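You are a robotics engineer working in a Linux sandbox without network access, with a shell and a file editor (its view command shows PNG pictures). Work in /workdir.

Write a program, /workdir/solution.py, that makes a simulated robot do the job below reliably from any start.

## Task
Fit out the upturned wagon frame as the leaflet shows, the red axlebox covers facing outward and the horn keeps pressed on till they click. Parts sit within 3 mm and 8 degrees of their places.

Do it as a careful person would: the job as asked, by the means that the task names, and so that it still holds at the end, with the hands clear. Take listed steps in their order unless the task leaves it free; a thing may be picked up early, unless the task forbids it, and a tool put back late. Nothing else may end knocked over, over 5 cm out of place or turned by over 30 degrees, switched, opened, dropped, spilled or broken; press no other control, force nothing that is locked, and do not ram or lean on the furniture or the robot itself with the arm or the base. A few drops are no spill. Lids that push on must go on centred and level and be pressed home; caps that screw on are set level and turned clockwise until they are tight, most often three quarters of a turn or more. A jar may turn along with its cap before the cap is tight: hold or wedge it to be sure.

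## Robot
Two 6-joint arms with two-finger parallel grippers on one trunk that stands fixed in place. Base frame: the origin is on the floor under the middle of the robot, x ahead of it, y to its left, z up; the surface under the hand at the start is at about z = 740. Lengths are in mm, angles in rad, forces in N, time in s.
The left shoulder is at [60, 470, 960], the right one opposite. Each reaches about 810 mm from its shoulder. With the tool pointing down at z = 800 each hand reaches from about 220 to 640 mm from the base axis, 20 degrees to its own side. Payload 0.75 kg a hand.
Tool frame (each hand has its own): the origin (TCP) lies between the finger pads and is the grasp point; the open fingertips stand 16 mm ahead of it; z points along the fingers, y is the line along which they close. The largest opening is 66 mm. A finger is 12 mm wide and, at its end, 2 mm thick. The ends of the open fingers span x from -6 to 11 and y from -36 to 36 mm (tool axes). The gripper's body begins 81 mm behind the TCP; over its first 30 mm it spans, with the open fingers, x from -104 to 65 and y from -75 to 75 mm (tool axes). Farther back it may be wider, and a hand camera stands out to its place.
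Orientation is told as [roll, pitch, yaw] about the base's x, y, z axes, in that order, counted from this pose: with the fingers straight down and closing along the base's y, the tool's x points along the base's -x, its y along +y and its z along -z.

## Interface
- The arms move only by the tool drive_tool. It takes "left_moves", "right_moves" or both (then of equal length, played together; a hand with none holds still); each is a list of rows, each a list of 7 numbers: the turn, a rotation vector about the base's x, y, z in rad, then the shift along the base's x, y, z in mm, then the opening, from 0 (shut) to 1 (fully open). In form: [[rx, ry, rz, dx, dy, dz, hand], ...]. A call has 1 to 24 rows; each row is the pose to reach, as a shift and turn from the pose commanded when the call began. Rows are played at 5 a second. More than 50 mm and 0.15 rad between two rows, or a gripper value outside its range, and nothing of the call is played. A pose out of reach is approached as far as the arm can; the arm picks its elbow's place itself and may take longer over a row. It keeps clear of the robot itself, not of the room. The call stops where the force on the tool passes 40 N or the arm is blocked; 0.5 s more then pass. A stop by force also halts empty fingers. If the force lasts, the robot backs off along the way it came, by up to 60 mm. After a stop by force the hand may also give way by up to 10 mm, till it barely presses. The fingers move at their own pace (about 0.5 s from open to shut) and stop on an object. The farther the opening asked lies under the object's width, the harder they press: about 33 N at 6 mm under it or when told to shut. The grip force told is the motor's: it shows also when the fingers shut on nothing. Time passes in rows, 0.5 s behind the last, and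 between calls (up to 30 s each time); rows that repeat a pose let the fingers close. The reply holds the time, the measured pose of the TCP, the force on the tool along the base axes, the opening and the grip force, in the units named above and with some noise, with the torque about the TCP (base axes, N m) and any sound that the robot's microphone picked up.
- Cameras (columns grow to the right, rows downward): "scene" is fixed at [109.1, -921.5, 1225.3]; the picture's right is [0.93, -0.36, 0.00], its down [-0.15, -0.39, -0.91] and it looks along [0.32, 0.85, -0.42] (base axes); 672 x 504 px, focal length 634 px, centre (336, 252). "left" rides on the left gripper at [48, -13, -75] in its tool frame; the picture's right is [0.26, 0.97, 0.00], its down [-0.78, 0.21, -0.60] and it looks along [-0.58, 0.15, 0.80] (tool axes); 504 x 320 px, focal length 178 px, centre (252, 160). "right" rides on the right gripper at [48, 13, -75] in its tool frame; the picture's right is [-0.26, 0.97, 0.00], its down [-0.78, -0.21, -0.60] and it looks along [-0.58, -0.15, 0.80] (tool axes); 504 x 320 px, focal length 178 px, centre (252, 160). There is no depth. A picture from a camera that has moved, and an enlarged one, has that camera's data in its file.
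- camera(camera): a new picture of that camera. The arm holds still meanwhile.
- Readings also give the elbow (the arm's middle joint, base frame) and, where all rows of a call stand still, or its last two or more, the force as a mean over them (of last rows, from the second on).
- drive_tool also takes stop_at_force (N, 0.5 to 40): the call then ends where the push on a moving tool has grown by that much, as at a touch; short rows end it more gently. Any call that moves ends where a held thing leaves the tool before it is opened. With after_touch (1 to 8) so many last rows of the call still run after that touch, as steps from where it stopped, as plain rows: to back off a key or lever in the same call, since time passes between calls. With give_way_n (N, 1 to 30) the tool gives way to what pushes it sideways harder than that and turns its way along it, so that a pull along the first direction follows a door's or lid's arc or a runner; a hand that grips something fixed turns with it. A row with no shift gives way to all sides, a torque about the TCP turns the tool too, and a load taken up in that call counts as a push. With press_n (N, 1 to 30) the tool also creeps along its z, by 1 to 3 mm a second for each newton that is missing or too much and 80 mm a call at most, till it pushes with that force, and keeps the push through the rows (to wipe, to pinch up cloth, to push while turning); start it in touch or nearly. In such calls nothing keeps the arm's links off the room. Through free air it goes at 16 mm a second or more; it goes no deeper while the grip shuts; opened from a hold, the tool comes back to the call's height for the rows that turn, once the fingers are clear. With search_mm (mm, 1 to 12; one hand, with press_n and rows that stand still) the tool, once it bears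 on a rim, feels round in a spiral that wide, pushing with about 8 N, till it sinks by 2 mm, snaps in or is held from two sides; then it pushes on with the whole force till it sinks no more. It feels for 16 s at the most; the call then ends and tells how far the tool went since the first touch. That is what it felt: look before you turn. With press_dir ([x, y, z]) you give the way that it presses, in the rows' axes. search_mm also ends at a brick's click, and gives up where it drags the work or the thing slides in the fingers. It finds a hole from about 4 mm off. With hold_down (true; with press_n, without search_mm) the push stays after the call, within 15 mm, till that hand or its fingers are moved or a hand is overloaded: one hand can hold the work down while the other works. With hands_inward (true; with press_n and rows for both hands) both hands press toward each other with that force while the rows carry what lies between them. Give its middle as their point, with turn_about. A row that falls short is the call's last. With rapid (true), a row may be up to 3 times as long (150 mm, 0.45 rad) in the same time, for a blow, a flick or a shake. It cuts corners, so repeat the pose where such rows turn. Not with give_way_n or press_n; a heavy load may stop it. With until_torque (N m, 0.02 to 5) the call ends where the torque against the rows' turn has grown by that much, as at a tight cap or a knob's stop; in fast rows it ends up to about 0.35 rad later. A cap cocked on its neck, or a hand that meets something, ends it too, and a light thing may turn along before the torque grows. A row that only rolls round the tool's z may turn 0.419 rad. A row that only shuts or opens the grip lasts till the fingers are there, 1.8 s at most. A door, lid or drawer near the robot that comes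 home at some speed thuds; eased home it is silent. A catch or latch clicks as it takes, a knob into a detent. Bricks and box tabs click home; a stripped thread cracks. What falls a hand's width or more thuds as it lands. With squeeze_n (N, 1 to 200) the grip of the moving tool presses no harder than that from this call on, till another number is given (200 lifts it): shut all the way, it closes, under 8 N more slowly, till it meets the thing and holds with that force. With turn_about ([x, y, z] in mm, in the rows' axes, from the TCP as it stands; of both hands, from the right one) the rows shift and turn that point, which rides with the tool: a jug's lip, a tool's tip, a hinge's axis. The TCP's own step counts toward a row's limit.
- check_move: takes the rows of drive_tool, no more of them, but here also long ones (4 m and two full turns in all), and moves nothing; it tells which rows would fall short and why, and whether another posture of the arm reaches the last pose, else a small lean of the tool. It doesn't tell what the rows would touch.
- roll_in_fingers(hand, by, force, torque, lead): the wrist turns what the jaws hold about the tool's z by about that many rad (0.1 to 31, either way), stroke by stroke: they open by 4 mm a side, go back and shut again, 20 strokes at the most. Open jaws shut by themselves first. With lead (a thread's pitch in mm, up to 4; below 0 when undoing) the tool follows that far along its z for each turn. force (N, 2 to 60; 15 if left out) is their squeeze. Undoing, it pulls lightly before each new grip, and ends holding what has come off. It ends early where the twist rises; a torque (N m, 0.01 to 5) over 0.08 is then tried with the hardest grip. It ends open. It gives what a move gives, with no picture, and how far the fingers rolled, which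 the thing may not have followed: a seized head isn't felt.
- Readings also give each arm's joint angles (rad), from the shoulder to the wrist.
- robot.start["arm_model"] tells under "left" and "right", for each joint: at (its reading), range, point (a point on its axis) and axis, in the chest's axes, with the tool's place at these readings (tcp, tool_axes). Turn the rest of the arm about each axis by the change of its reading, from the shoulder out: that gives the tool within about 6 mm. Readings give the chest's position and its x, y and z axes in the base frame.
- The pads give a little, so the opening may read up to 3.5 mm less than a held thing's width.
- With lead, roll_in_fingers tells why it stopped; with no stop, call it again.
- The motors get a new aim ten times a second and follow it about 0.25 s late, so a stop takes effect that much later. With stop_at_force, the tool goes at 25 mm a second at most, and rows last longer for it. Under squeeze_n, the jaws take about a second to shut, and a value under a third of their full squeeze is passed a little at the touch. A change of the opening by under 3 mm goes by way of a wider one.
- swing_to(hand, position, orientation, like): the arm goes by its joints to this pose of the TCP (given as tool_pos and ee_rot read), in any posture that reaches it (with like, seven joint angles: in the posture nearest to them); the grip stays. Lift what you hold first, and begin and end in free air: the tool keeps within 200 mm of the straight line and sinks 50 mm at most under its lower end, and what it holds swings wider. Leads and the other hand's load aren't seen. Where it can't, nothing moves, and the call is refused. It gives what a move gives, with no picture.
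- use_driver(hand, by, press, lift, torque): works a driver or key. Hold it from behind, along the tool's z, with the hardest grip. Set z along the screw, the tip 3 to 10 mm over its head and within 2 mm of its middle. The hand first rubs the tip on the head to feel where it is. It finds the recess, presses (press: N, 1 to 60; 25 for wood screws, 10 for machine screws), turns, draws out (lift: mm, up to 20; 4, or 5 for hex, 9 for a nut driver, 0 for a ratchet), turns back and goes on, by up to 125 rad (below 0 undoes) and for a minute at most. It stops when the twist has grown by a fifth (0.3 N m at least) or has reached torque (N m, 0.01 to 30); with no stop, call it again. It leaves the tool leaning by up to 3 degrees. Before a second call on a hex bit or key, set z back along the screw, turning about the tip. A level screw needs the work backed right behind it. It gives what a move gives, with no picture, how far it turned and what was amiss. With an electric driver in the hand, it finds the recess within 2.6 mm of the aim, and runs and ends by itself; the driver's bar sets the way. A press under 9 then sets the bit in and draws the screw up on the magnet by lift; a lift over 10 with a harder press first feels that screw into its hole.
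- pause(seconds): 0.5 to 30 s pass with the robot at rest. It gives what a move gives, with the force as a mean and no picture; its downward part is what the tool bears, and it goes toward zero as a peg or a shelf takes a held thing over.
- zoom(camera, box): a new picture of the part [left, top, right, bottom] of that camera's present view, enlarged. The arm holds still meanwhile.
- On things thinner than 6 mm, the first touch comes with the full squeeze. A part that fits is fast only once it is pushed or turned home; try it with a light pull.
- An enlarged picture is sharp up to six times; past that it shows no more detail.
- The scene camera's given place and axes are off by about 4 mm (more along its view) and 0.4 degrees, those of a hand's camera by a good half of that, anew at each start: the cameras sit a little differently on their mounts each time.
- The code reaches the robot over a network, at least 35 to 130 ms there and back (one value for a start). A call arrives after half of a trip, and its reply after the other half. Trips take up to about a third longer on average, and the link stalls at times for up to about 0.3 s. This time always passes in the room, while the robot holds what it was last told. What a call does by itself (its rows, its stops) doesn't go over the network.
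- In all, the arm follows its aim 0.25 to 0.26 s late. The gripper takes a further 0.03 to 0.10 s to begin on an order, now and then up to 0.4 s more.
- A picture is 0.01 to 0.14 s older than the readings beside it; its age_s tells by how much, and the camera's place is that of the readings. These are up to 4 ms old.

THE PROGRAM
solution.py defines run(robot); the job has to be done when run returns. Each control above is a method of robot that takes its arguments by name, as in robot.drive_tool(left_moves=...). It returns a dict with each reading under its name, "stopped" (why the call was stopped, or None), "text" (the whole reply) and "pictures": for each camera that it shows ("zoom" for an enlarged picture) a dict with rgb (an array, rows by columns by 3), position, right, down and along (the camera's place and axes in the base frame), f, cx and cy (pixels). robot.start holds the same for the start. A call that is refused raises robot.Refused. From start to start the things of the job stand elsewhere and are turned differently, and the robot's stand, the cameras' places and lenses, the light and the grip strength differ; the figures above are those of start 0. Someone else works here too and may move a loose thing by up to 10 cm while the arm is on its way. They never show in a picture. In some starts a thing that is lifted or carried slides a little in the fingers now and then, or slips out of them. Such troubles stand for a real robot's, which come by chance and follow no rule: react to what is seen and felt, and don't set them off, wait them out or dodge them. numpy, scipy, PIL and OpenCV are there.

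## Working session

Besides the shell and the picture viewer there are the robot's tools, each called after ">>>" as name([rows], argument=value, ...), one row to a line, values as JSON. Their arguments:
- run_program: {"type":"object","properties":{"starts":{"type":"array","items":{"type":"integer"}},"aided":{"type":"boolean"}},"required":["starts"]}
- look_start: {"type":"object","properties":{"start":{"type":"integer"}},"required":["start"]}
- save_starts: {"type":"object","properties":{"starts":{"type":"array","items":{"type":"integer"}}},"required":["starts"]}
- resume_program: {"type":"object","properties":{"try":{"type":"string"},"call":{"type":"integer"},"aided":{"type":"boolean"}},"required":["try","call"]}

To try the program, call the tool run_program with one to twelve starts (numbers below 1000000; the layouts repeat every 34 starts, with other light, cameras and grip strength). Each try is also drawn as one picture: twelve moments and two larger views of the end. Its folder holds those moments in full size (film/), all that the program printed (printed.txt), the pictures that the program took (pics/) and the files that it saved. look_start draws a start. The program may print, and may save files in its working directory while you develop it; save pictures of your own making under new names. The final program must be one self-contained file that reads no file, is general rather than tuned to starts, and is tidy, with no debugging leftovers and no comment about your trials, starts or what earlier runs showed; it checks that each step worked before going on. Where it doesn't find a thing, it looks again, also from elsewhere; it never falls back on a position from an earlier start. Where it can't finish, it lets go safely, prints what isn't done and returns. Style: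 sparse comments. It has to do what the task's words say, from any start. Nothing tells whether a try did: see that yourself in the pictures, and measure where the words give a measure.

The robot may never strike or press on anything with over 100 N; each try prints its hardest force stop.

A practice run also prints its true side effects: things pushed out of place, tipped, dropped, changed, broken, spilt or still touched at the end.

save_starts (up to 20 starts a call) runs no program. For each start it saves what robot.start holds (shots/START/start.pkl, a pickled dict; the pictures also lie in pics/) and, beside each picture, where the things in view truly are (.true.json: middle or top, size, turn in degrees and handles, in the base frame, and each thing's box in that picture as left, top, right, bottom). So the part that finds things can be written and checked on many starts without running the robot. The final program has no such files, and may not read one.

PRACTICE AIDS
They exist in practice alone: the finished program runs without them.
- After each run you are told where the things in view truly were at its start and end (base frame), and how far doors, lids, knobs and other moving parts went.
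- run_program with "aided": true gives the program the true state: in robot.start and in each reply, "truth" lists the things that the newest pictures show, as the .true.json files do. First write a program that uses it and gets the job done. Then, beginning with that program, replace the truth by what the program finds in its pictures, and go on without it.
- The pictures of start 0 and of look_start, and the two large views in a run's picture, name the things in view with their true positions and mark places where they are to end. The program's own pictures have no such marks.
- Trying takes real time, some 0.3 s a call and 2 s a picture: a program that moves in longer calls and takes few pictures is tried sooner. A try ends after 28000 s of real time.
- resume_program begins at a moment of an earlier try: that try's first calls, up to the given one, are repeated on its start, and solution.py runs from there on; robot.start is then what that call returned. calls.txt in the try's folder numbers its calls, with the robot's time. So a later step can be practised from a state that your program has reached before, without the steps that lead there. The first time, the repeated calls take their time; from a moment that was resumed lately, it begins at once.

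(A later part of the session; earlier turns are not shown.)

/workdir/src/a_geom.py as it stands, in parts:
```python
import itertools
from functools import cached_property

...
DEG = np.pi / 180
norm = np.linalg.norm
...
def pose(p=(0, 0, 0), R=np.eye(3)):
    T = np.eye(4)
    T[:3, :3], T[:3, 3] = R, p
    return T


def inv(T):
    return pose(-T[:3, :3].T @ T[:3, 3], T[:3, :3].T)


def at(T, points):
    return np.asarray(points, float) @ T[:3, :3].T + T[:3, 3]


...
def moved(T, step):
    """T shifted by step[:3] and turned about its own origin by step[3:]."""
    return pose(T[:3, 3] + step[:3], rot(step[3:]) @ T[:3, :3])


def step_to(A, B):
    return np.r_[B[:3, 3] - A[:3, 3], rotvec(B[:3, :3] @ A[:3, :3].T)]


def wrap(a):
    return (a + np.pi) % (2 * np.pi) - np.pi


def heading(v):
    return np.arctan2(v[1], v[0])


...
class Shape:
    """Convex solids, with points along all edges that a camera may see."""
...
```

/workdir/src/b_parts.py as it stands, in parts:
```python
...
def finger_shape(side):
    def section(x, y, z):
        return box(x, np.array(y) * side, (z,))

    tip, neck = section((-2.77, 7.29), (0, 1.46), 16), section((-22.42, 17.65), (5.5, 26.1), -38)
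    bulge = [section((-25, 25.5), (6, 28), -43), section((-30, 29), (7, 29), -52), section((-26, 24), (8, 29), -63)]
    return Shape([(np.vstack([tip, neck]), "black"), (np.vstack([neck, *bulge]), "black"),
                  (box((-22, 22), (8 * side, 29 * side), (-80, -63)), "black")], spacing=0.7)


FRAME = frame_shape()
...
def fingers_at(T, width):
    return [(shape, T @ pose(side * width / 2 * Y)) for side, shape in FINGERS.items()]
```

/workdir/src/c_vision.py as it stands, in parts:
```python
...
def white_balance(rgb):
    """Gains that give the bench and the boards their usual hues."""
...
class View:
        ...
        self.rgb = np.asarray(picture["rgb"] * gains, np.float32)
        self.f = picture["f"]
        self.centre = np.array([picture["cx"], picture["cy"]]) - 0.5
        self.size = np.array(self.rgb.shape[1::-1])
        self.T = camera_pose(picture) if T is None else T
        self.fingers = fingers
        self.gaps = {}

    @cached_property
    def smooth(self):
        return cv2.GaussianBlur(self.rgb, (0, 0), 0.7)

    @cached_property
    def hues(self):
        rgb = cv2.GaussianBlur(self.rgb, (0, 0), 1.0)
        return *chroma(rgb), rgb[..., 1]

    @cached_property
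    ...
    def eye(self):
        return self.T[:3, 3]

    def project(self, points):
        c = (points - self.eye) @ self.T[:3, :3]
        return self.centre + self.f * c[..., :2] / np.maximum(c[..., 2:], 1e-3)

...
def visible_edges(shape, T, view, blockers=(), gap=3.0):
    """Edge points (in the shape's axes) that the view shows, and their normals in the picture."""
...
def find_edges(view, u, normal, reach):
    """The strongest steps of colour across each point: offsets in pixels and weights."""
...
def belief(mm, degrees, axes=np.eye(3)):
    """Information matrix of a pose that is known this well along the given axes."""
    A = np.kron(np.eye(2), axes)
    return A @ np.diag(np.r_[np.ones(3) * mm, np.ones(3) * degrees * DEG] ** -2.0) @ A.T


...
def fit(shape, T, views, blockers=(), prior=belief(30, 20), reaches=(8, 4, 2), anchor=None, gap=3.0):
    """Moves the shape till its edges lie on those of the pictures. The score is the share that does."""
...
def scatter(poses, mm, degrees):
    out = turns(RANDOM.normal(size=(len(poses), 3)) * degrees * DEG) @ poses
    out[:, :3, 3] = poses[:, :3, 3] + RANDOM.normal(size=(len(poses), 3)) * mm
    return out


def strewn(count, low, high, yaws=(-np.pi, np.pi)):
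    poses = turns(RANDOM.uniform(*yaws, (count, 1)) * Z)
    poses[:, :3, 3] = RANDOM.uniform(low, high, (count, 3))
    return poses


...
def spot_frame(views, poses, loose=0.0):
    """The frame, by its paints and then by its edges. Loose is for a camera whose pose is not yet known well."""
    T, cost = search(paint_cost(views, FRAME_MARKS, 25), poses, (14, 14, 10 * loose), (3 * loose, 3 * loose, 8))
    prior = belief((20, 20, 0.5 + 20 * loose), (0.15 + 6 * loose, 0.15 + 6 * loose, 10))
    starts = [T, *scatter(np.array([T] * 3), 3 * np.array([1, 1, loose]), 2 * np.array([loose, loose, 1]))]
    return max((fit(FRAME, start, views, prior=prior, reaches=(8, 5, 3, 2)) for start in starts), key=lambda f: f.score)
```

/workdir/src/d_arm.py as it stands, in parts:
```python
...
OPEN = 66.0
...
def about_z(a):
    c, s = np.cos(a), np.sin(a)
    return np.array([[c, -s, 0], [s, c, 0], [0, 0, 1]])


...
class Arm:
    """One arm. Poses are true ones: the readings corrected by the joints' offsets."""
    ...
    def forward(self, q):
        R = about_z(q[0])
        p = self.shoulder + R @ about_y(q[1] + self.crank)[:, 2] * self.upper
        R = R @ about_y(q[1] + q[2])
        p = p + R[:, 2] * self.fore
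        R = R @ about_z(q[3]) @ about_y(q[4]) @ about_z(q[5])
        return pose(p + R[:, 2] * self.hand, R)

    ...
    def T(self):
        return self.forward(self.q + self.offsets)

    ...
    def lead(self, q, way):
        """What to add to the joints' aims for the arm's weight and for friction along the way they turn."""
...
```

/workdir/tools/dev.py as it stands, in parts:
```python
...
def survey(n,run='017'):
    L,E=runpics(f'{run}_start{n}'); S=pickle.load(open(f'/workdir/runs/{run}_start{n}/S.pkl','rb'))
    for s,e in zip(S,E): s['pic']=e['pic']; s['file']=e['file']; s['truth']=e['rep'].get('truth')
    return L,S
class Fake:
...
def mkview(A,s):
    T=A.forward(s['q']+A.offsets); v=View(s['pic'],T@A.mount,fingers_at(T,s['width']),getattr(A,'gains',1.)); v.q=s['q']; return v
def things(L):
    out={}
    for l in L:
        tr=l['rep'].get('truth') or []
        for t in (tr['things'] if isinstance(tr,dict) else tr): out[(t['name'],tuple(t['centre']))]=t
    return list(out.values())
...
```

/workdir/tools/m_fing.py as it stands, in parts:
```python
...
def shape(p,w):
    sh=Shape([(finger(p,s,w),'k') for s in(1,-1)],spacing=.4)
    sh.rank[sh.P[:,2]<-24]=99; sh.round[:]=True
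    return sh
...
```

View /workdir/tmp/a.png

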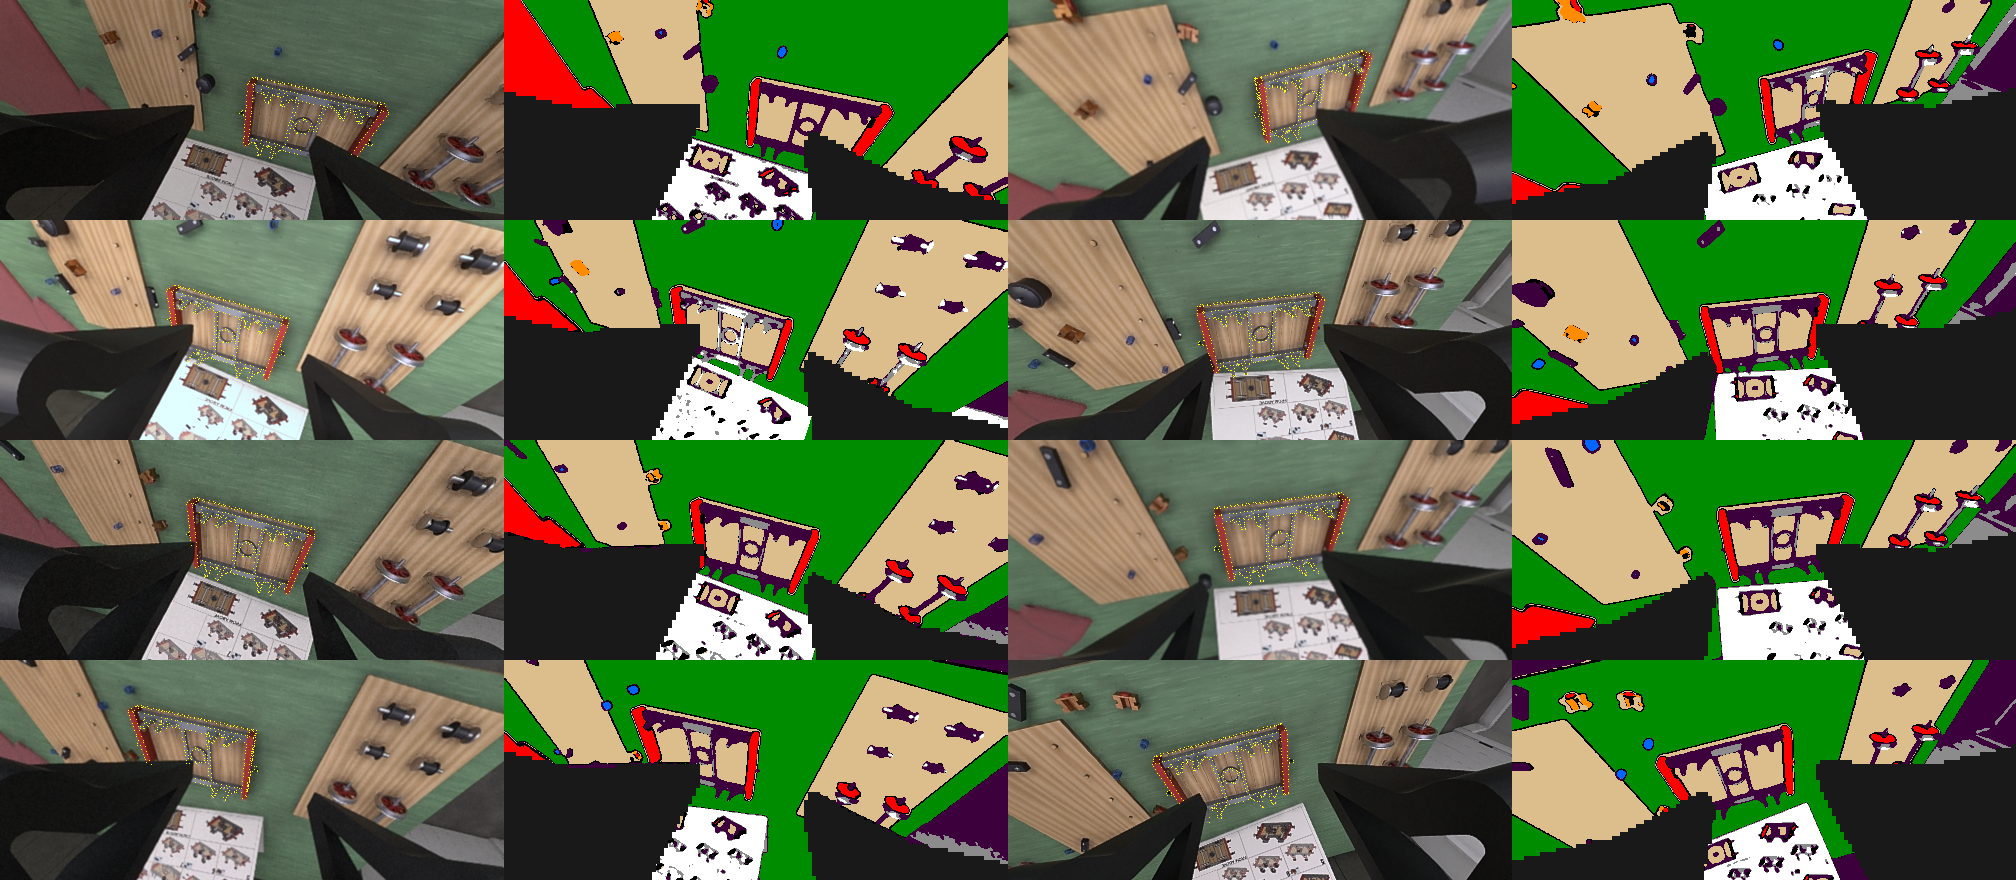

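```bash
cd /workdir && cat > src/e_calibration.py <<'E'
# ---------------------------------------------------------------- calibration

TABLE = 740.0


def on_table(x, y, yaw):
    return pose((x, y, TABLE), about_z(yaw))


def fit_mount(arm, views):
    """Finds where the camera sits on the hand from the outline of the open fingers."""
    tips = Shape([(at(T, shape.solids[0].corners), "black") for shape, T in fingers_at(np.eye(4), OPEN)])
    tips.round[:] = True
    tips.rank[tips.P[:, 2] < -24] = np.inf
    views = [view.seen_from(arm.told_mount) for view in views]
    prior, home = belief(3, 0.25), np.eye(4)
    starts = [pose(arm.told_mount[:3, :2] @ shift) for shift in itertools.product((-4, 0, 4), repeat=2)]
    best = max((fit(tips, start, views, prior=prior, reaches=(14, 9, 5, 3, 2), anchor=home, gap=5) for start in starts),
               key=lambda f: f.score)
    arm.mount = inv(best.T) @ arm.told_mount
    return best


def fit_offsets(sightings, frame):
    """Sets the joints' offsets so that all sightings (arm, view, fit) show one frame flat on the table."""
    arms = list(dict.fromkeys(arm for arm, _, _ in sightings))
    floor = np.diag(np.r_[[0.2] * 3, [0.07 * DEG] * 3] ** 2)
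    scales = [np.linalg.inv(np.linalg.cholesky(np.linalg.inv(f.info + belief(50, 50)) + floor)) for _, _, f in sightings]

    def misses(x):
        out = []
        for (arm, view, found), scale in zip(sightings, scales):
            camera = arm.forward(view.q + x[3:].reshape(-1, 6)[arms.index(arm)]) @ arm.mount
            out.append(scale @ step_to(found.T, view.T @ inv(camera) @ on_table(*x[:3])))
        return np.r_[np.ravel(out), x[3:] / np.tile([1, 1, 1, 3, 3, 3], len(arms)) / DEG]

    start = np.r_[frame[:2, 3], heading(frame[:, 0]), np.ravel([arm.offsets for arm in arms])]
    result = least_squares(misses, start, x_scale=np.r_[300, 300, np.ones(len(start) - 2)], loss="soft_l1", f_scale=2)
    for arm, offsets in zip(arms, result.x[3:].reshape(-1, 6)):
        arm.offsets = offsets
    return on_table(*result.x[:3]), norm(result.fun[:6 * len(sightings)].reshape(-1, 6), axis=1)
E
python - <<'E'
s=open('/workdir/src/c_vision.py').read()
s=s.replace('''    @cached_property
    def smooth(self):''','''    def seen_from(self, T):
        other = copy.copy(self)
        other.T, other.fingers = T, ()
        return other

    @cached_property
    def smooth(self):''')
open('/workdir/src/c_vision.py','w').write(s)
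s=open('/workdir/src/a_geom.py').read()
s=s.replace("import itertools\n","import copy\nimport itertools\n")
open('/workdir/src/a_geom.py','w').write(s)
E
cat > tools/cal3.py <<'E'
exec(open('/workdir/tools/dev.py').read())
CAL={}
for n in [0,1,2,3,4,5,7,8,9,10,14,15]:
    L,S=survey(n); R=Fake(L,f'017_start{n}'); tr=things(L)[0]; sight=[];AA=[];t=time.time();frame=None
    for arm in('left','right'):
        A=Arm(R,arm); AA.append(A); SS=[s for s in S if s['arm']==arm]; A.gains=white_balance(SS[0]['pic']['rgb'])
        M=fit_mount(A,[mkview(A,s) for s in SS if s['tag']=='fing'])
        F=spot_frame([mkview(A,SS[0])],strewn(8000,(300,-300,730),(750,300,750)),1.)
        if frame is None: frame=F.T
        elif F.T[:3,0]@frame[:3,0]<0: F.T=F.T@pose(R=about_z(np.pi))
        sight.append((A,mkview(A,SS[0]),F)); frame,res=fit_offsets(sight,frame); sc=[]
        for s in SS:
            if s['tag']=='cal':
                v=mkview(A,s); F=spot_frame([v],scatter(np.array([frame]*300),5,1),.5); sight.append((A,v,F)); frame,res=fit_offsets(sight,frame); sc.append(F.score)
        print(n,arm[0],'m%.2f'%M.score,M.T[:3,3].round(1),'sc%.2f'%min(sc),(A.offsets/DEG).round(1),'res',res[-6:].round(1),(frame[:2,3]-tr['centre'][:2]).round(1),'%.1f'%(wrap(2*(heading(frame[:,0])-tr['yaw']*DEG))/2/DEG),'%.0fs'%(time.time()-t))
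    CAL[n]=dict(frame=frame,**{A.name:(A.offsets,A.mount,A.gains) for A in AA})
pickle.dump(CAL,open('tmp/cal3.pkl','wb'))
E
python tools/cal3.py
```

```text
0 l m0.97 [ 3.8 -2.6 -2.8] sc0.73 [ 0.  -0.5  1.1  4.3  0.   1.1] res [ 2.4  7.7  7.3  8.8 10.5 10.8] [ 6.4 13. ] 0.3 2s
0 r m0.98 [-0.2  0.4  1.2] sc0.85 [ 2.3  0.1  0.6 -5.2 -1.6  4.5] res [4.2 6.3 8.  7.4 8.8 2.8] [-2.1  3.1] 1.0 4s
1 l m0.96 [ 1.8 -1.9 -1.2] sc0.79 [-0.  -0.   0.2  1.1 -1.5 -0.6] res [1.3 1.9 1.5 2.1 2.1 1.7] [7.4 3.5] 0.2 2s
1 r m0.96 [ 1.  -0.2 -4. ] sc0.86 [ 0.7  0.2 -0.1 -2.2 -0.5 -2.7] res [2.2 3.2 2.2 3.5 3.2 2.9] [ 2.7 -2. ] -0.2 4s
2 l m0.97 [ 2.8  1.3 -4. ] sc0.85 [-0.   0.   0.  -2.4  0.8 -0. ] res [1.4 1.6 2.4 4.1 3.2 2.1] [-6.4 -8.4] -0.6 2s
2 r m0.97 [-2.1 -0.4  2.5] sc0.64 [-0.8 -0.3  0.3  2.6 -0.9 -2.1] res [ 7.7 25.2  4.7  2.5  5.6  8.1] [1.2 2.5] 0.5 4s
3 l m0.97 [-2.2  0.8  4. ] sc0.86 [ 0.  -0.1  0.1 -1.5  2.2  5.3] res [0.9 4.3 4.3 5.4 4.3 5.5] [-10.1  -6. ] -1.0 2s
3 r m0.97 [ 3.6  0.1 -0.3] sc0.77 [-0.5 -0.2  0.2  2.   0.7  2.6] res [2.8 4.1 4.9 2.2 6.3 2.6] [-2.1  2.1] -0.0 4s
4 l m0.95 [0.4 0.6 2.7] sc0.80 [ 0.  -0.2  0.6  1.7  0.2 -3.9] res [1.7 4.  3.5 5.  5.7 3.2] [1.1 5.6] -0.4 2s
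4 r m0.96 [-0.1 -0.1 -1.3] sc0.80 [ 0.3  0.1  0.3 -2.3  3.2 -1.7] res [5.4 2.  3.3 7.5 5.7 6.6] [-7.7 -3.6] -1.1 4s
5 l m0.97 [ 3.2 -0.6 -1.5] sc0.87 [-0.  -0.2  0.1 -3.1  1.1  1.4] res [ 4.3  6.4 10.8  9.1  8.7  5.9] [-9.5 -9.8] -0.6 2s
5 r m0.96 [-0.6 -3.9 -0.5] sc0.82 [-0.5 -0.4  0.8  1.7 -1.4 -5. ] res [3.9 8.6 6.4 9.  8.  2.6] [1.  1.9] 0.7 4s
7 l m0.96 [0.4 1.6 2.4] sc0.80 [ 0.  -0.   0.2 -0.2 -1.7 -1.9] res [2.9 6.5 5.7 9.1 9.  3. ] [ 6.4 -2.5] -0.0 2s
7 r m0.96 [ 2.6  1.4 -3.6] sc0.83 [-0.  -0.1  0.6 -2.2  0.1 -5.5] res [ 5.1  5.3  6.8 13.9  6.7  3.4] [ 2.7 -7.4] -0.2 4s
8 l m0.95 [ 0.9 -0.6  2.8] sc0.83 [-0.  -0.4  0.7 -2.3  2.7 -0.6] res [1.8 6.2 3.9 4.9 7.  2.1] [-19.9  -8.1] -1.3 2s
8 r m0.98 [0.2 3.8 1.3] sc0.83 [ 0.6 -0.2  0.5 -1.1  1.8 -2.6] res [3.  5.3 3.9 3.7 5.1 3. ] [-8.6  2.2] 0.1 4s
9 l m0.98 [-0.2 -3.3  3.1] sc0.87 [ 0.  -0.4  0.5 -1.3  3.3 -1.6] res [ 7.3  7.9  5.2 11.  11.2  3.5] [-15.3  -3.3] -0.1 2s
9 r m0.98 [4.3 3.7 0.6] sc0.84 [ 0.2 -0.5  1.1  0.7  0.7  2. ] res [ 5.5  5.5  4.7 10.9 12.   2.6] [-7.3  2.8] 0.3 4s
10 l m0.97 [ 1.9 -0.8  3.3] sc0.84 [-0.  -0.4  0.7 -0.1  1.4  0.1] res [2.7 6.1 4.5 7.9 9.7 2.4] [-6.2 -0.4] -0.3 2s
10 r m0.96 [ 0.4  0.9 -5.4] sc0.78 [ 1.2 -0.   0.6 -4.1  1.3 -0.2] res [ 3.7  5.4  8.7 12.3 11.9  4.6] [-6.3 -2.4] 0.1 4s
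14 l m0.97 [ 4.   0.8 -2. ] sc0.79 [ 0.  -0.   0.1  2.1  1.8 -1.1] res [9.3 2.8 3.  3.8 4.8 4.4] [0.2 7.5] 1.0 2s
14 r m0.99 [ 1.9 -0.  -1.8] sc0.85 [ 1.2  0.   0.2 -2.7  1.5  3.8] res [2.4 3.6 2.5 4.6 1.8 3.2] [-6.7  0.6] 0.5 4s
15 l m0.98 [ 2.7  1.2 -1.2] sc0.87 [-0.  -0.2  0.7  2.  -0.   0.2] res [ 2.5  6.7  6.  11.4 13.2  9.6] [0.7 6.6] 1.0 2s
15 r m0.65 [ 5.   0.5 -0.2] sc0.86 [-1.6 -0.1  0.2  3.6  2.6 -1. ] res [ 2.9  7.2  6.5 10.9 12.8 10.1] [-7.3 -2.3] -0.9 4s
```

```bash
cd /workdir && sed -i "s|    CAL\[n\]=dict(frame=frame,|    CAL[n]=dict(sight=[(A.name,v.q,v.T,F.T,F.info,F.score) for A,v,F in sight],frame=frame,|" tools/cal3.py && python tools/cal3.py >/dev/null; cat > tools/cal4.py <<'E'
exec(open('/workdir/tools/dev.py').read())
CAL=pickle.load(open('tmp/cal3.pkl','rb'))
floor = np.diag(np.r_[[0.2] * 3, [0.07 * DEG] * 3] ** 2)
modes={'base':[], 'z':[8], 'ztilt':[8,9,10], 'mountp':[11,12,13],'z+mountp':[8,11,12,13],'z+mountr':[8,14,15],'z+len':[8,16,17],'z+flex':[8,18,19]}
tot={m:[] for m in modes}
for n,C in CAL.items():
    L=pickle.load(open(f'runs/017_start{n}/log.pkl','rb')); R=Fake(L,f'017_start{n}'); tr=things(L)[0]
    for arm in('left','right'):
        A=Arm(R,arm); A.offsets,A.mount,_=C[arm]; D=[s for s in C['sight'] if s[0]==arm and s[5]>.7]
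        sc=[np.linalg.inv(np.linalg.cholesky(np.linalg.inv(s[4] + belief(50, 50)) + floor)) for s in D]; u,f=A.upper,A.fore
        for m,extra in modes.items():
            idx=list(range(8))+extra
            def res(y):
                x=np.zeros(20);x[idx]=y;out=[];A.upper,A.fore=u+x[16],f+x[17]
                Fr=moved(C['frame'],np.r_[x[0],x[1],x[8],x[9]*DEG,x[10]*DEG,x[2]*DEG])
                for s,k in zip(D,sc):
                    cam=A.forward(s[1]+np.r_[0,x[3:8]]*DEG+A.lead(s[1],0)*[0,x[18],x[19],0,0,0])@moved(A.mount,np.r_[x[11:14],x[14:16]*DEG,0])
                    out.append(k@step_to(s[3],s[2]@inv(cam)@Fr))
                return np.r_[np.ravel(out),y*.01]
            r=least_squares(res,np.zeros(len(idx)),loss='soft_l1',f_scale=2);e=np.sqrt(np.mean(r.fun[:6*len(D)]**2));tot[m].append(e)
            if m=='z':print(n,arm[0],'%.2f'%e,r.x[3:].round(1),(C['frame'][:2,3]+r.x[:2]-tr['centre'][:2]).round(1),R.start['chest position'],A.shoulder)
for m in tot:print(m,np.median(tot[m]).round(2),np.mean(tot[m]).round(2))
E
python tools/cal4.py
```

```text
0 l 3.40 [-0.4  1.2  4.3 -0.1  1.  -1.6] [ 6.2 13.2] [0.0, -0.2, 960.0] [ 60. 470. 960.]
0 r 2.54 [-0.4  0.8 -5.1 -1.5  3.9  2.8] [ 16.1 -15.7] [0.0, -0.2, 960.0] [  60. -470.  960.]
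1 l 0.73 [-0.   0.2  1.1 -1.6 -0.6 -0.2] [7.3 3.5] [0.1, 0.2, 960.1] [ 60. 470. 960.]
1 r 1.12 [-0.1 -0.1 -2.2 -0.4 -2.9  1.7] [ 8.  -8.1] [0.1, 0.2, 960.1] [  60. -470.  960.]
2 l 1.07 [-0.1  0.  -2.4  0.8  0.   1. ] [-6.4 -8.4] [0.0, 0.1, 960.1] [ 60. 470. 960.]
2 r 2.18 [-0.4  0.9  2.6 -1.7 -2.  -1.5] [-6.7  8.9] [0.0, 0.1, 960.1] [  60. -470.  960.]
3 l 1.78 [-0.2  0.1 -1.4  2.3  5.3  1. ] [-10.1  -6. ] [-0.0, 0.2, 959.9] [ 60. 470. 960.]
3 r 1.61 [-0.4  0.2  2.   0.8  2.5  2.6] [-6.  6.] [-0.0, 0.2, 959.9] [  60. -470.  960.]
4 l 1.61 [-0.5  0.6  1.7  0.3 -3.8  2.8] [1.  5.5] [0.1, -0.1, 960.0] [ 60. 470. 960.]
4 r 1.93 [-0.   0.4 -2.3  3.3 -2.5  0.3] [-6.1 -6.7] [0.1, -0.1, 960.0] [  60. -470.  960.]
5 l 3.19 [-0.3  0.1 -3.1  1.1  1.4  0.9] [-9.6 -9.8] [-0.1, 0.0, 960.1] [ 60. 470. 960.]
5 r 2.79 [-0.4  0.9  1.7 -1.5 -4.9 -1. ] [-3.   5.8] [-0.1, 0.0, 960.1] [  60. -470.  960.]
7 l 2.65 [-0.2  0.1 -0.2 -1.5 -1.9  2.7] [ 6.6 -2.5] [-0.1, -0.0, 960.1] [ 60. 470. 960.]
7 r 3.09 [-0.7  0.7 -2.2  0.6 -6.1  6. ] [ 1.6 -7.8] [-0.1, -0.0, 960.1] [  60. -470.  960.]
8 l 1.90 [-0.6  0.7 -2.3  2.9 -0.5  1.8] [-20.   -8.1] [-0.2, 0.1, 960.0] [ 60. 470. 960.]
8 r 1.65 [-0.3  0.5 -1.1  1.9 -2.8  1.2] [-4.1 -3.4] [-0.2, 0.1, 960.0] [  60. -470.  960.]
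9 l 3.31 [-0.6  0.4 -1.3  3.5 -1.6  2.2] [-15.3  -3.3] [-0.0, 0.0, 960.0] [ 60. 470. 960.]
9 r 3.14 [-0.7  1.   0.6  0.8  2.5  2.4] [-5.4  1.8] [-0.0, 0.0, 960.0] [  60. -470.  960.]
10 l 2.51 [-0.5  0.6 -0.1  1.5  0.1  1.1] [-6.2 -0.3] [0.2, 0.1, 959.8] [ 60. 470. 960.]
10 r 3.26 [-0.5  1.  -4.1  1.2 -0.7  2.1] [  2.6 -13.6] [0.2, 0.1, 959.8] [  60. -470.  960.]
14 l 2.08 [ 0.1  0.3  2.   1.5 -1.1 -2.8] [-0.1  7.6] [0.1, -0.1, 960.1] [ 60. 470. 960.]
14 r 1.01 [-0.3  0.3 -2.7  1.7  3.3  1.7] [-0.2 -9.8] [0.1, -0.1, 960.1] [  60. -470.  960.]
15 l 3.78 [-0.4  0.5  2.   0.2  0.3  2.5] [0.9 6.7] [0.0, 0.3, 960.0] [ 60. 470. 960.]
15 r 3.19 [-0.6 -0.6  3.7  3.5 -0.8  9.6] [-24.2  10. ] [0.0, 0.3, 960.0] [  60. -470.  960.]
base 2.35 2.34
z 2.34 2.31
ztilt 2.1 2.1
mountp 0.93 1.01
z+mountp 0.86 0.98
z+mountr 1.09 1.09
z+len 2.16 2.24
z+flex 2.12 2.17
```

```bash
cd /workdir && sed -i "s|^modes=.*|modes={'mountp':[11,12,13],'mountr':[14,15],'both':[11,12,13,14,15]}|; s|            if m=='z':print.*|            if m=='mountp':print(n,arm[0],'fing',(step_to(A.told_mount,A.mount)*[1,1,1,57.3,57.3,57.3]).round(1),end=' ')\n            print('\| %.1f'%e,r.x[8:].round(1),end=' ' if m!='both' else '\\\\n')|" tools/cal4.py && python tools/cal4.py
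```

```text
0 l fing [-4.1  2.1  2.7 -0.2  0.2 -0.4] | 1.5 [ 2.  -0.9 -2. ] | 1.5 [0.2 0.4] | 1.3 [ 1.4  0.2 -2.6  0.2  0.1]
0 r fing [-0.1 -0.3 -1.4  0.1  0.2 -0. ] | 0.7 [1.4 1.1 0.7] | 1.0 [-0.2  0.3] | 0.6 [ 1.5  0.5  0.9 -0.1 -0. ]
1 l fing [-1.8  1.5  1.3 -0.2 -0.  -0.1] | 0.6 [ 0.2 -0.1 -0.1] | 0.6 [0. 0.] | 0.5 [ 0.5  0.8  0.3  0.2 -0.1]
1 r fing [-1.1  0.4  3.9  0.1  0.1  0.1] | 0.7 [0.6 0.3 0.5] | 0.6 [-0.1  0.1] | 0.4 [ 0.6 -0.8  0.8 -0.2 -0. ]
2 l fing [-2.9 -1.2  3.9  0.1  0.1  0. ] | 0.6 [0.6 0.1 0.6] | 0.6 [-0.   0.1] | 0.5 [0.6 0.5 0.5 0.1 0. ]
2 r fing [ 2.2  0.8 -2.4  0.3 -0.1 -0. ] | 1.5 [ 0.9  0.7 10.8] | 1.8 [-0.1  0.1] | 1.5 [ 1.  -0.3  8.1 -0.2 -0. ]
3 l fing [ 2.2 -1.3 -3.9 -0.3 -0.  -0.2] | 0.7 [-0.1 -1.2  0.3] | 0.6 [ 0.2 -0. ] | 0.5 [ 0.6 -0.3  1.   0.2 -0.1]
3 r fing [-3.6  0.2  0.3  0.1 -0.   0.2] | 0.9 [ 1.  -0.1  0.8] | 1.1 [-0.   0.2] | 0.7 [ 1.7 -1.   1.4 -0.2 -0.2]
4 l fing [-0.7 -0.9 -2.8 -0.1  0.2 -0.2] | 0.7 [1.  0.4 1.1] | 0.9 [-0.   0.2] | 0.6 [ 1.2  1.1  1.3  0.2 -0. ]
4 r fing [-0.1  0.7  1.4  0.2  0.   0.4] | 1.4 [0.8 0.1 1.4] | 1.2 [-0.   0.2] | 1.2 [-0.3 -0.4  1.3 -0.1  0.2]
5 l fing [-3.1  0.4  1.5 -0.1 -0.1 -0.1] | 1.6 [ 1.  -1.7 -0.9] | 1.4 [0.3 0.2] | 1.4 [ 0.6 -0.1 -0.1  0.3  0.1]
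5 r fing [ 0.6  3.9  0.4 -0.1  0.   0.1] | 1.2 [ 1.7 -0.4 -0.5] | 1.3 [0.1 0.3] | 1.0 [ 1.2 -1.3 -0.3 -0.2  0.1]
7 l fing [-0.6 -1.9 -2.5 -0.   0.1 -0.4] | 0.6 [ 1.4 -1.1  1.1] | 1.0 [0.2 0.3] | 0.5 [ 1.5 -0.8  1.2  0.1 -0. ]
7 r fing [-2.8 -0.9  3.5  0.2  0.1  0.2] | 1.1 [1.7 0.7 3.5] | 1.4 [-0.2  0.3] | 1.1 [ 1.6  0.3  3.6 -0.1  0. ]
8 l fing [-1.4 -0.  -3.  -0.3  0.3 -0.3] | 0.6 [ 1.3 -0.2  0.7] | 0.7 [0.1 0.2] | 0.5 [1.2 0.4 0.9 0.1 0. ]
8 r fing [-0.4 -3.4 -1.3  0.3  0.1 -0. ] | 0.7 [ 0.8  0.7 -0.1] | 0.8 [-0.1  0.1] | 0.7 [ 0.9  0.1  0.1 -0.1 -0. ]
9 l fing [ 0.1  2.8 -3.1 -0.2  0.  -0.3] | 1.5 [ 2.  -0.2  2.3] | 1.5 [0.  0.4] | 1.3 [1.6 0.7 2.4 0.2 0.1]
9 r fing [-4.4 -3.2 -0.6  0.2  0.1  0.3] | 0.9 [1.2 1.6 1.1] | 1.2 [-0.3  0.2] | 0.9 [0.6 1.6 1.3 0.  0.1]
10 l fing [-1.8  0.3 -3.2 -0.2 -0.1 -0.3] | 0.6 [ 1.4 -1.   0. ] | 0.7 [0.2 0.3] | 0.5 [ 0.9 -0.5 -0.1  0.1  0.1]
10 r fing [-0.3 -0.5  5.5  0.2 -0.1  0.2] | 0.8 [ 2.2  0.6 -0.1] | 1.2 [-0.1  0.4] | 0.6 [ 2.2 -0.5  0.2 -0.2  0. ]
14 l fing [-4.2 -1.4  2.  -0.1  0.1 -0.6] | 1.7 [ 0.8  0.2 -1.6] | 1.8 [-0.   0.1] | 1.7 [ 0.8  0.9 -1.5  0.1 -0. ]
14 r fing [-2.1  0.2  1.7  0.2  0.1  0. ] | 1.0 [-0.1  0.2  0.2] | 0.9 [-0.1 -0. ] | 0.9 [ 0.3 -0.4  0.2 -0.1 -0.1]
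15 l fing [-3.  -1.6  1.  -0.2  0.2 -0.1] | 1.3 [ 2.3 -0.1 -1.7] | 1.6 [-0.   0.4] | 1.3 [ 2.  -0.1 -1.7 -0.   0.1]
15 r fing [-5.6 -0.1 -0.1 -0.2  0.3  0.9] | 1.3 [-0.8 -1.9  4.5] | 1.7 [ 0.4 -0.1] | 1.2 [-0.1 -1.6  4.6  0.1 -0.1]
mountp 0.93 1.01
mountr 1.15 1.13
both 0.81 0.89
```

```bash
cd /workdir && cat > tools/cal5.py <<'E'
exec(open('/workdir/tools/dev.py').read())
CAL=pickle.load(open('tmp/cal3.pkl','rb'))
tips = Shape([(at(T, shape.solids[0].corners), "black") for shape, T in fingers_at(np.eye(4), OPEN)]);tips.round[:] = True;tips.rank[tips.P[:, 2] < -24] = np.inf
def match(sh,T,v):
    P,n=visible_edges(sh,T,v);u=v.project(at(T,P));off,w=find_edges(v,u,n,2);w=w*np.exp(-.5*off**2);k=w.argmax(1);r=np.arange(len(k));ok=w[r,k]>.25
    return P[ok],n[ok],(u+n*off[r,k][:,None])[ok]
modes={'base':[],'k1':[15],'f':[16],'c':[17,18],'k1f':[15,16],'all':[15,16,17,18]}
tot={m:[] for m in modes}
for n,C in CAL.items():
    L,S=survey(n); R=Fake(L,f'017_start{n}')
    for arm in('left','right'):
        A=Arm(R,arm); A.offsets,A.mount,A.gains=C[arm]; D=[s for s in C['sight'] if s[0]==arm];SS=[s for s in S if s['arm']==arm]
        M=[]
        for s,d in zip([s for s in SS if s['tag'] in('first','cal')],D):
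            v=mkview(A,s)
            if d[5]>.7:M.append((v,*match(FRAME,v.T@inv(d[2])@d[3],v)))
        G=[(v,*match(tips,np.eye(4),v)) for s in SS if s['tag']=='fing' for v in [mkview(A,s).seen_from(A.mount)]]
        print(n,arm[0],end=' ')
        for m,extra in modes.items():
            idx=list(range(15))+extra
            def res(y):
                x=np.zeros(19);x[idx]=y;out=[]
                Fr=moved(C['frame'],np.r_[x[0],x[1],x[8],0,0,x[2]*DEG]);mt=moved(A.told_mount,np.r_[x[9:12],x[12:15]*DEG])
                def pr(v,T,P,nn,u):
                    c=at(T,P);xy=c[:,:2]/c[:,2:];xy=xy*(1+x[16]*.01+x[15]*.01*(xy**2).sum(1,keepdims=True))
                    return ((v.centre+x[17:19]+v.f*xy-u)*nn).sum(1)
                for v,P,nn,u in M: out.append(pr(v,inv(A.forward(v.q+np.r_[A.offsets[0],x[3:8]*DEG])@mt)@Fr,P,nn,u))
                for v,P,nn,u in G: out.append(pr(v,inv(mt),P,nn,u)*.5)
                return np.r_[np.concatenate(out),x[12:15]/.3]
            r=least_squares(res,np.zeros(len(idx)));r=least_squares(res,r.x,loss='soft_l1',f_scale=.3);e=r.cost/len(r.fun)*1e3;tot[m].append(e)
            print('| %.1f'%e,r.x[15:].round(2),end=' ')
            if m=='k1f': print('z%.1f'%r.x[8],end='')
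        print()
for m in tot:print(m,np.median(tot[m]).round(2),np.mean(tot[m]).round(2))
E
OMP_NUM_THREADS=1 python tools/cal5.py
```

```text
0 l | 66.8 [] | 64.4 [-0.88] | 65.5 [-0.72] | 66.5 [0.26 0.37] | 61.6 [-1.09 -1.13] z0.6| 59.9 [-1.38 -1.15  0.34  1.48] 
0 r | 51.8 [] | 51.3 [-0.36] | 51.4 [-0.41] | 51.3 [-0.41  0.39] | 50.6 [-0.46 -0.55] z4.5| 48.9 [-0.82 -0.61 -0.5   1.23] 
1 l | 47.5 [] | 47.1 [-0.33] | 47.1 [-0.33] | 47.4 [-0.1  -0.23] | 46.6 [-0.38 -0.39] z1.1| 46.5 [-0.47 -0.4  -0.2   0.24] 
1 r | 44.5 [] | 44.2 [-0.24] | 44.2 [-0.31] | 44.3 [ 0.24 -0.06] | 43.8 [-0.3  -0.38] z1.8| 43.6 [-0.37 -0.36  0.23  0.3 ] 
2 l | 45.9 [] | 45.9 [0.06] | 45.7 [-0.26] | 45.8 [-0.22  0.33] | 45.7 [ 0.01 -0.26] z-0.2| 45.5 [-0.02 -0.28 -0.27  0.22] 
2 r | 56.5 [] | 55.4 [-0.62] | 56.0 [-0.53] | 56.1 [-0.24  0.58] | 54.7 [-0.67 -0.62] z8.9| 54.0 [-0.81 -0.5  -0.15  0.97] 
3 l | 44.6 [] | 44.6 [-0.11] | 44.6 [-0.17] | 44.3 [ 0.4  -0.05] | 44.5 [-0.15 -0.2 ] z3.0| 44.0 [-0.23 -0.26  0.46  0.17] 
3 r | 60.7 [] | 59.0 [-0.79] | 59.3 [-0.76] | 60.5 [ 0.21 -0.34] | 56.8 [-0.95 -0.95] z5.1| 56.6 [-1.05 -0.93  0.3   0.39] 
4 l | 51.9 [] | 51.6 [-0.31] | 51.7 [-0.31] | 50.8 [-0.76  0.01] | 51.3 [-0.38 -0.39] z3.2| 50.0 [-0.54 -0.3  -0.82  0.53] 
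4 r | 61.2 [] | 61.1 [0.2] | 60.9 [-0.38] | 60.8 [-0.04  0.73] | 60.8 [ 0.11 -0.34] z1.3| 60.6 [-0.02 -0.32 -0.06  0.63] 
5 l | 60.5 [] | 60.4 [-0.17] | 60.3 [-0.31] | 60.2 [0.36 0.1 ] | 60.0 [-0.26 -0.41] z3.9| 59.6 [-0.36 -0.44  0.32  0.51] 
5 r | 69.2 [] | 69.2 [-0.07] | 68.6 [-0.56] | 68.9 [0.45 0.16] | 68.5 [-0.14 -0.58] z-0.5| 68.2 [-0.13 -0.57  0.43  0.22] 
7 l | 52.9 [] | 51.9 [-0.58] | 52.3 [-0.5] | 52.1 [ 0.72 -0.1 ] | 50.8 [-0.67 -0.64] z5.4| 49.4 [-0.89 -0.72  0.65  0.89] 
7 r | 62.8 [] | 62.7 [-0.15] | 62.5 [-0.34] | 62.0 [-0.44  0.68] | 62.3 [-0.23 -0.39] z2.3| 61.3 [-0.45 -0.39 -0.39  1.04] 
8 l | 49.8 [] | 49.4 [-0.37] | 49.1 [-0.52] | 49.8 [ 0.16 -0.09] | 48.4 [-0.46 -0.6 ] z4.2| 48.1 [-0.59 -0.63  0.23  0.46] 
8 r | 51.7 [] | 50.6 [-0.62] | 50.5 [-0.63] | 51.4 [-0.35 -0.37] | 48.9 [-0.71 -0.75] z3.8| 48.5 [-0.79 -0.76 -0.39  0.3 ] 
9 l | 55.9 [] | 54.5 [-0.54] | 55.7 [-0.33] | 55.9 [-0.09 -0.06] | 54.0 [-0.61 -0.47] z5.4| 53.2 [-0.89 -0.51  0.14  1.04] 
9 r | 57.1 [] | 56.9 [-0.24] | 55.6 [-0.79] | 54.8 [-1.   -0.03] | 54.8 [-0.43 -0.99] z4.0| 52.6 [-0.66 -0.81 -1.02  0.51] 
10 l | 46.7 [] | 46.1 [-0.4] | 46.1 [-0.43] | 46.3 [0.39 0.12] | 45.3 [-0.49 -0.53] z2.6| 44.4 [-0.75 -0.57  0.49  0.84] 
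10 r | 65.0 [] | 61.8 [-1.1] | 63.2 [-0.81] | 65.0 [ 0.02 -0.1 ] | 58.9 [-1.22 -1.01] z4.2| 58.1 [-1.51 -0.99  0.24  1.27] 
14 l | 66.1 [] | 63.2 [-0.92] | 63.9 [-0.83] | 65.1 [-0.42 -0.82] | 61.3 [-0.83 -0.77] z1.9| 60.8 [-0.89 -0.71 -0.47  0.14] 
14 r | 48.7 [] | 48.7 [0.04] | 48.6 [-0.09] | 48.6 [ 0.17 -0.14] | 48.6 [ 0.03 -0.08] z2.4| 48.5 [ 0.11 -0.1   0.18 -0.28] 
15 l | 60.9 [] | 59.0 [-0.51] | 60.5 [-0.42] | 60.7 [-0.01 -0.48] | 57.9 [-0.6 -0.7] z1.2| 57.4 [-0.8  -0.76 -0.26  0.67] 
15 r | 70.2 [] | 69.6 [0.36] | 69.5 [-0.48] | 69.2 [ 0.68 -0.08] | 69.2 [ 0.3  -0.43] z1.3| 65.5 [ 1.48 -0.1   1.5  -2.03] 
base 56.22 56.2
k1 54.96 55.36
f 55.65 55.53
c 55.33 55.73
k1f 54.31 54.38
all 52.87 53.55
```

```bash
cd /workdir && python - <<'E'
s=open('src/b_parts.py').read()
s=s.replace("section((-2.77, 7.29), (0, 1.46), 16), section((-22.42, 17.65), (5.5, 26.1), -38)","section((-1.6, 8.46), (0, 1.46), 16), section((-21.25, 18.82), (5.5, 26.1), -38)")
s=s.replace("[section((-25, 25.5), (6, 28), -43), section((-30, 29), (7, 29), -52), section((-26, 24), (8, 29), -63)]","[section((-24, 27), (6, 28), -43), section((-29, 30), (7, 29), -52), section((-25, 25), (8, 29), -63)]")
open('src/b_parts.py','w').write(s)
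s=open('src/e_calibration.py').read()
s=s.replace("(-4, 0, 4)","(-5, 0, 5)")
open('src/e_calibration.py','w').write(s)
s=open('tools/cal3.py').read()
s=s.replace("        print(n,arm[0],'m","""        for i,(B,v,F) in enumerate(sight):
            if B is A: v.T=A.forward(v.q+A.offsets)@A.mount; v.fingers=fingers_at(A.forward(v.q+A.offsets),66); sight[i]=(A,v,fit(FRAME,frame,[v],prior=belief(10,3),reaches=(4,3,2)))
        frame,res=fit_offsets(sight,frame)
        if 0:print(n,arm[0],'m""")
open('tools/cal3.py','w').write(s)
E
export OMP_NUM_THREADS=1; python tools/cal3.py; sed -i "s|^modes=.*|modes={'mountp':[11,12],'z':[8,11,12],'none':[],'both':[8,11,12,18,19]}|" tools/cal4.py;  python tools/cal4.py
```

```text
0 l fing [-2.9  2.1  2.7 -0.2  0.2 -0.4] | 1.0 [ 0.7 -0.9] | 1.0 [-1.5  0.7 -0.9] | 1.9 [] | 1.0 [-1.6  0.7 -0.9  0.1  0.3]
0 r fing [ 1.1 -0.3 -1.4  0.1  0.2 -0. ] | 0.7 [0.2 1.1] | 0.7 [1.6 0.2 1.1] | 1.7 [] | 0.7 [ 1.6  0.2  1.1 -0.  -0.3]
1 l fing [-0.7  1.5  1.3 -0.2 -0.  -0.1] | 0.7 [-0.9 -0.1] | 0.7 [-0.1 -0.9 -0.1] | 1.5 [] | 0.7 [ 0.8 -0.9 -0.1 -0.2  0.4]
1 r fing [0.1 0.4 3.9 0.1 0.1 0.1] | 0.7 [-0.6  0.2] | 0.6 [ 0.9 -0.6  0.3] | 1.1 [] | 0.6 [ 0.3 -0.6  0.2  0.1  1.8]
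2 l fing [-1.8 -1.2  3.9  0.1  0.1  0. ] | 0.6 [-0.5  0.1] | 0.6 [ 0.5 -0.5  0.1] | 0.9 [] | 0.5 [-0.9 -0.5  0.1  0.2 -0.6]
2 r fing [ 3.4  0.8 -2.3  0.3 -0.1 -0. ] | 1.5 [-0.4  0.6] | 1.4 [ 2.9 -0.3  0.6] | 1.8 [] | 1.4 [ 4.8 -0.3  0.6 -0.5  0.5]
3 l fing [ 3.3 -1.3 -3.9 -0.3 -0.  -0.2] | 0.7 [-1.2 -1.3] | 0.7 [ 1.3 -1.2 -1.3] | 2.5 [] | 0.7 [ 1.3 -1.3 -1.3  0.   1.5]
3 r fing [-2.5  0.2  0.3  0.1 -0.   0.2] | 0.9 [-0.1 -0.1] | 0.8 [ 2.4 -0.1 -0.1] | 1.0 [] | 0.8 [ 2.7 -0.1 -0.1 -0.1 -0.8]
4 l fing [ 0.4 -0.9 -2.8 -0.1  0.2 -0.2] | 0.7 [-0.1  0.4] | 0.7 [ 1.9 -0.2  0.4] | 0.9 [] | 0.6 [ 3.5 -0.2  0.4 -0.2  3.1]
4 r fing [1.1 0.7 1.4 0.2 0.  0.4] | 1.4 [-0.3  0.1] | 1.4 [ 0.5 -0.3  0.1] | 1.5 [] | 1.3 [-3.7 -0.3  0.2  0.6 -5.1]
5 l fing [-1.9  0.4  1.5 -0.1 -0.1 -0.1] | 1.6 [-0.3 -1.7] | 1.6 [ 0.5 -0.3 -1.7] | 3.0 [] | 1.6 [ 1.2 -0.3 -1.6 -0.1  1.1]
5 r fing [ 1.7  3.9  0.4 -0.1  0.   0.1] | 1.2 [ 0.5 -0.5] | 1.1 [-2.3  0.5 -0.5] | 1.6 [] | 1.1 [-2.1  0.5 -0.5 -0.   0.7]
7 l fing [ 0.6 -1.9 -2.5 -0.   0.1 -0.4] | 0.7 [ 0.3 -1.1] | 0.6 [ 2.1  0.3 -1.1] | 1.8 [] | 0.6 [ 1.7  0.2 -1.1  0.1  0.6]
7 r fing [-1.6 -0.9  3.5  0.2  0.1  0.2] | 1.3 [0.6 0.7] | 1.3 [3.5 0.6 0.7] | 2.0 [] | 1.3 [ 4.   0.6  0.6 -0.1  0.8]
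8 l fing [-0.2 -0.  -3.  -0.3  0.3 -0.3] | 0.6 [ 0.1 -0.2] | 0.6 [ 1.2  0.1 -0.2] | 0.7 [] | 0.6 [ 0.8  0.1 -0.2  0.1  0.6]
8 r fing [ 0.8 -3.4 -1.3  0.3  0.1 -0. ] | 0.7 [-0.4  0.8] | 0.7 [ 0.6 -0.4  0.8] | 1.4 [] | 0.7 [ 0.8 -0.4  0.7 -0.   1.7]
9 l fing [ 1.2  2.8 -3.1 -0.2  0.  -0.3] | 1.4 [ 0.9 -0.2] | 1.4 [ 2.5  0.9 -0.2] | 1.9 [] | 1.3 [ 4.6  0.9 -0.3 -0.5 -0.9]
9 r fing [-3.3 -3.2 -0.6  0.2  0.1  0.3] | 1.0 [0.  1.6] | 0.9 [1.6 0.  1.6] | 2.6 [] | 0.8 [-0.1  0.   1.6  0.2 -2.6]
10 l fing [-0.7  0.3 -3.2 -0.2 -0.1 -0.3] | 0.6 [ 0.2 -1. ] | 0.6 [-0.4  0.2 -1. ] | 1.5 [] | 0.6 [-1.8  0.2 -1.   0.2 -1.4]
10 r fing [ 0.9 -0.5  5.5  0.2 -0.1  0.2] | 0.8 [1.  0.6] | 0.8 [0.5 1.  0.6] | 1.8 [] | 0.8 [-0.2  1.   0.5  0.2  2.2]
14 l fing [-3.1 -1.4  2.  -0.1  0.1 -0.6] | 1.6 [-0.5  0.2] | 1.6 [-1.9 -0.5  0.3] | 1.7 [] | 1.4 [ 2.  -0.5  0.3 -1.   2.9]
14 r fing [-0.9  0.2  1.7  0.2  0.1  0. ] | 1.0 [-1.2  0.2] | 1.0 [ 1.6 -1.2  0.2] | 2.1 [] | 0.9 [ 0.  -1.3  0.2  0.3 -1.4]
15 l fing [-1.8 -1.6  1.  -0.2  0.2 -0.1] | 1.4 [ 1.  -0.1] | 1.3 [-0.6  1.  -0.1] | 2.1 [] | 1.3 [-3.2  1.1 -0.   0.4 -3.6]
15 r fing [-5.4 -2.   4.9  0.2  0.1  0.4] | 1.5 [0.1 1.4] | 1.5 [-0.7  0.1  1.4] | 2.7 [] | 1.5 [ 0.4  0.   1.4 -0.4  4.3]
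mountp 0.93 1.0
z 0.89 0.98
none 1.75 1.74
both 0.83 0.94
```

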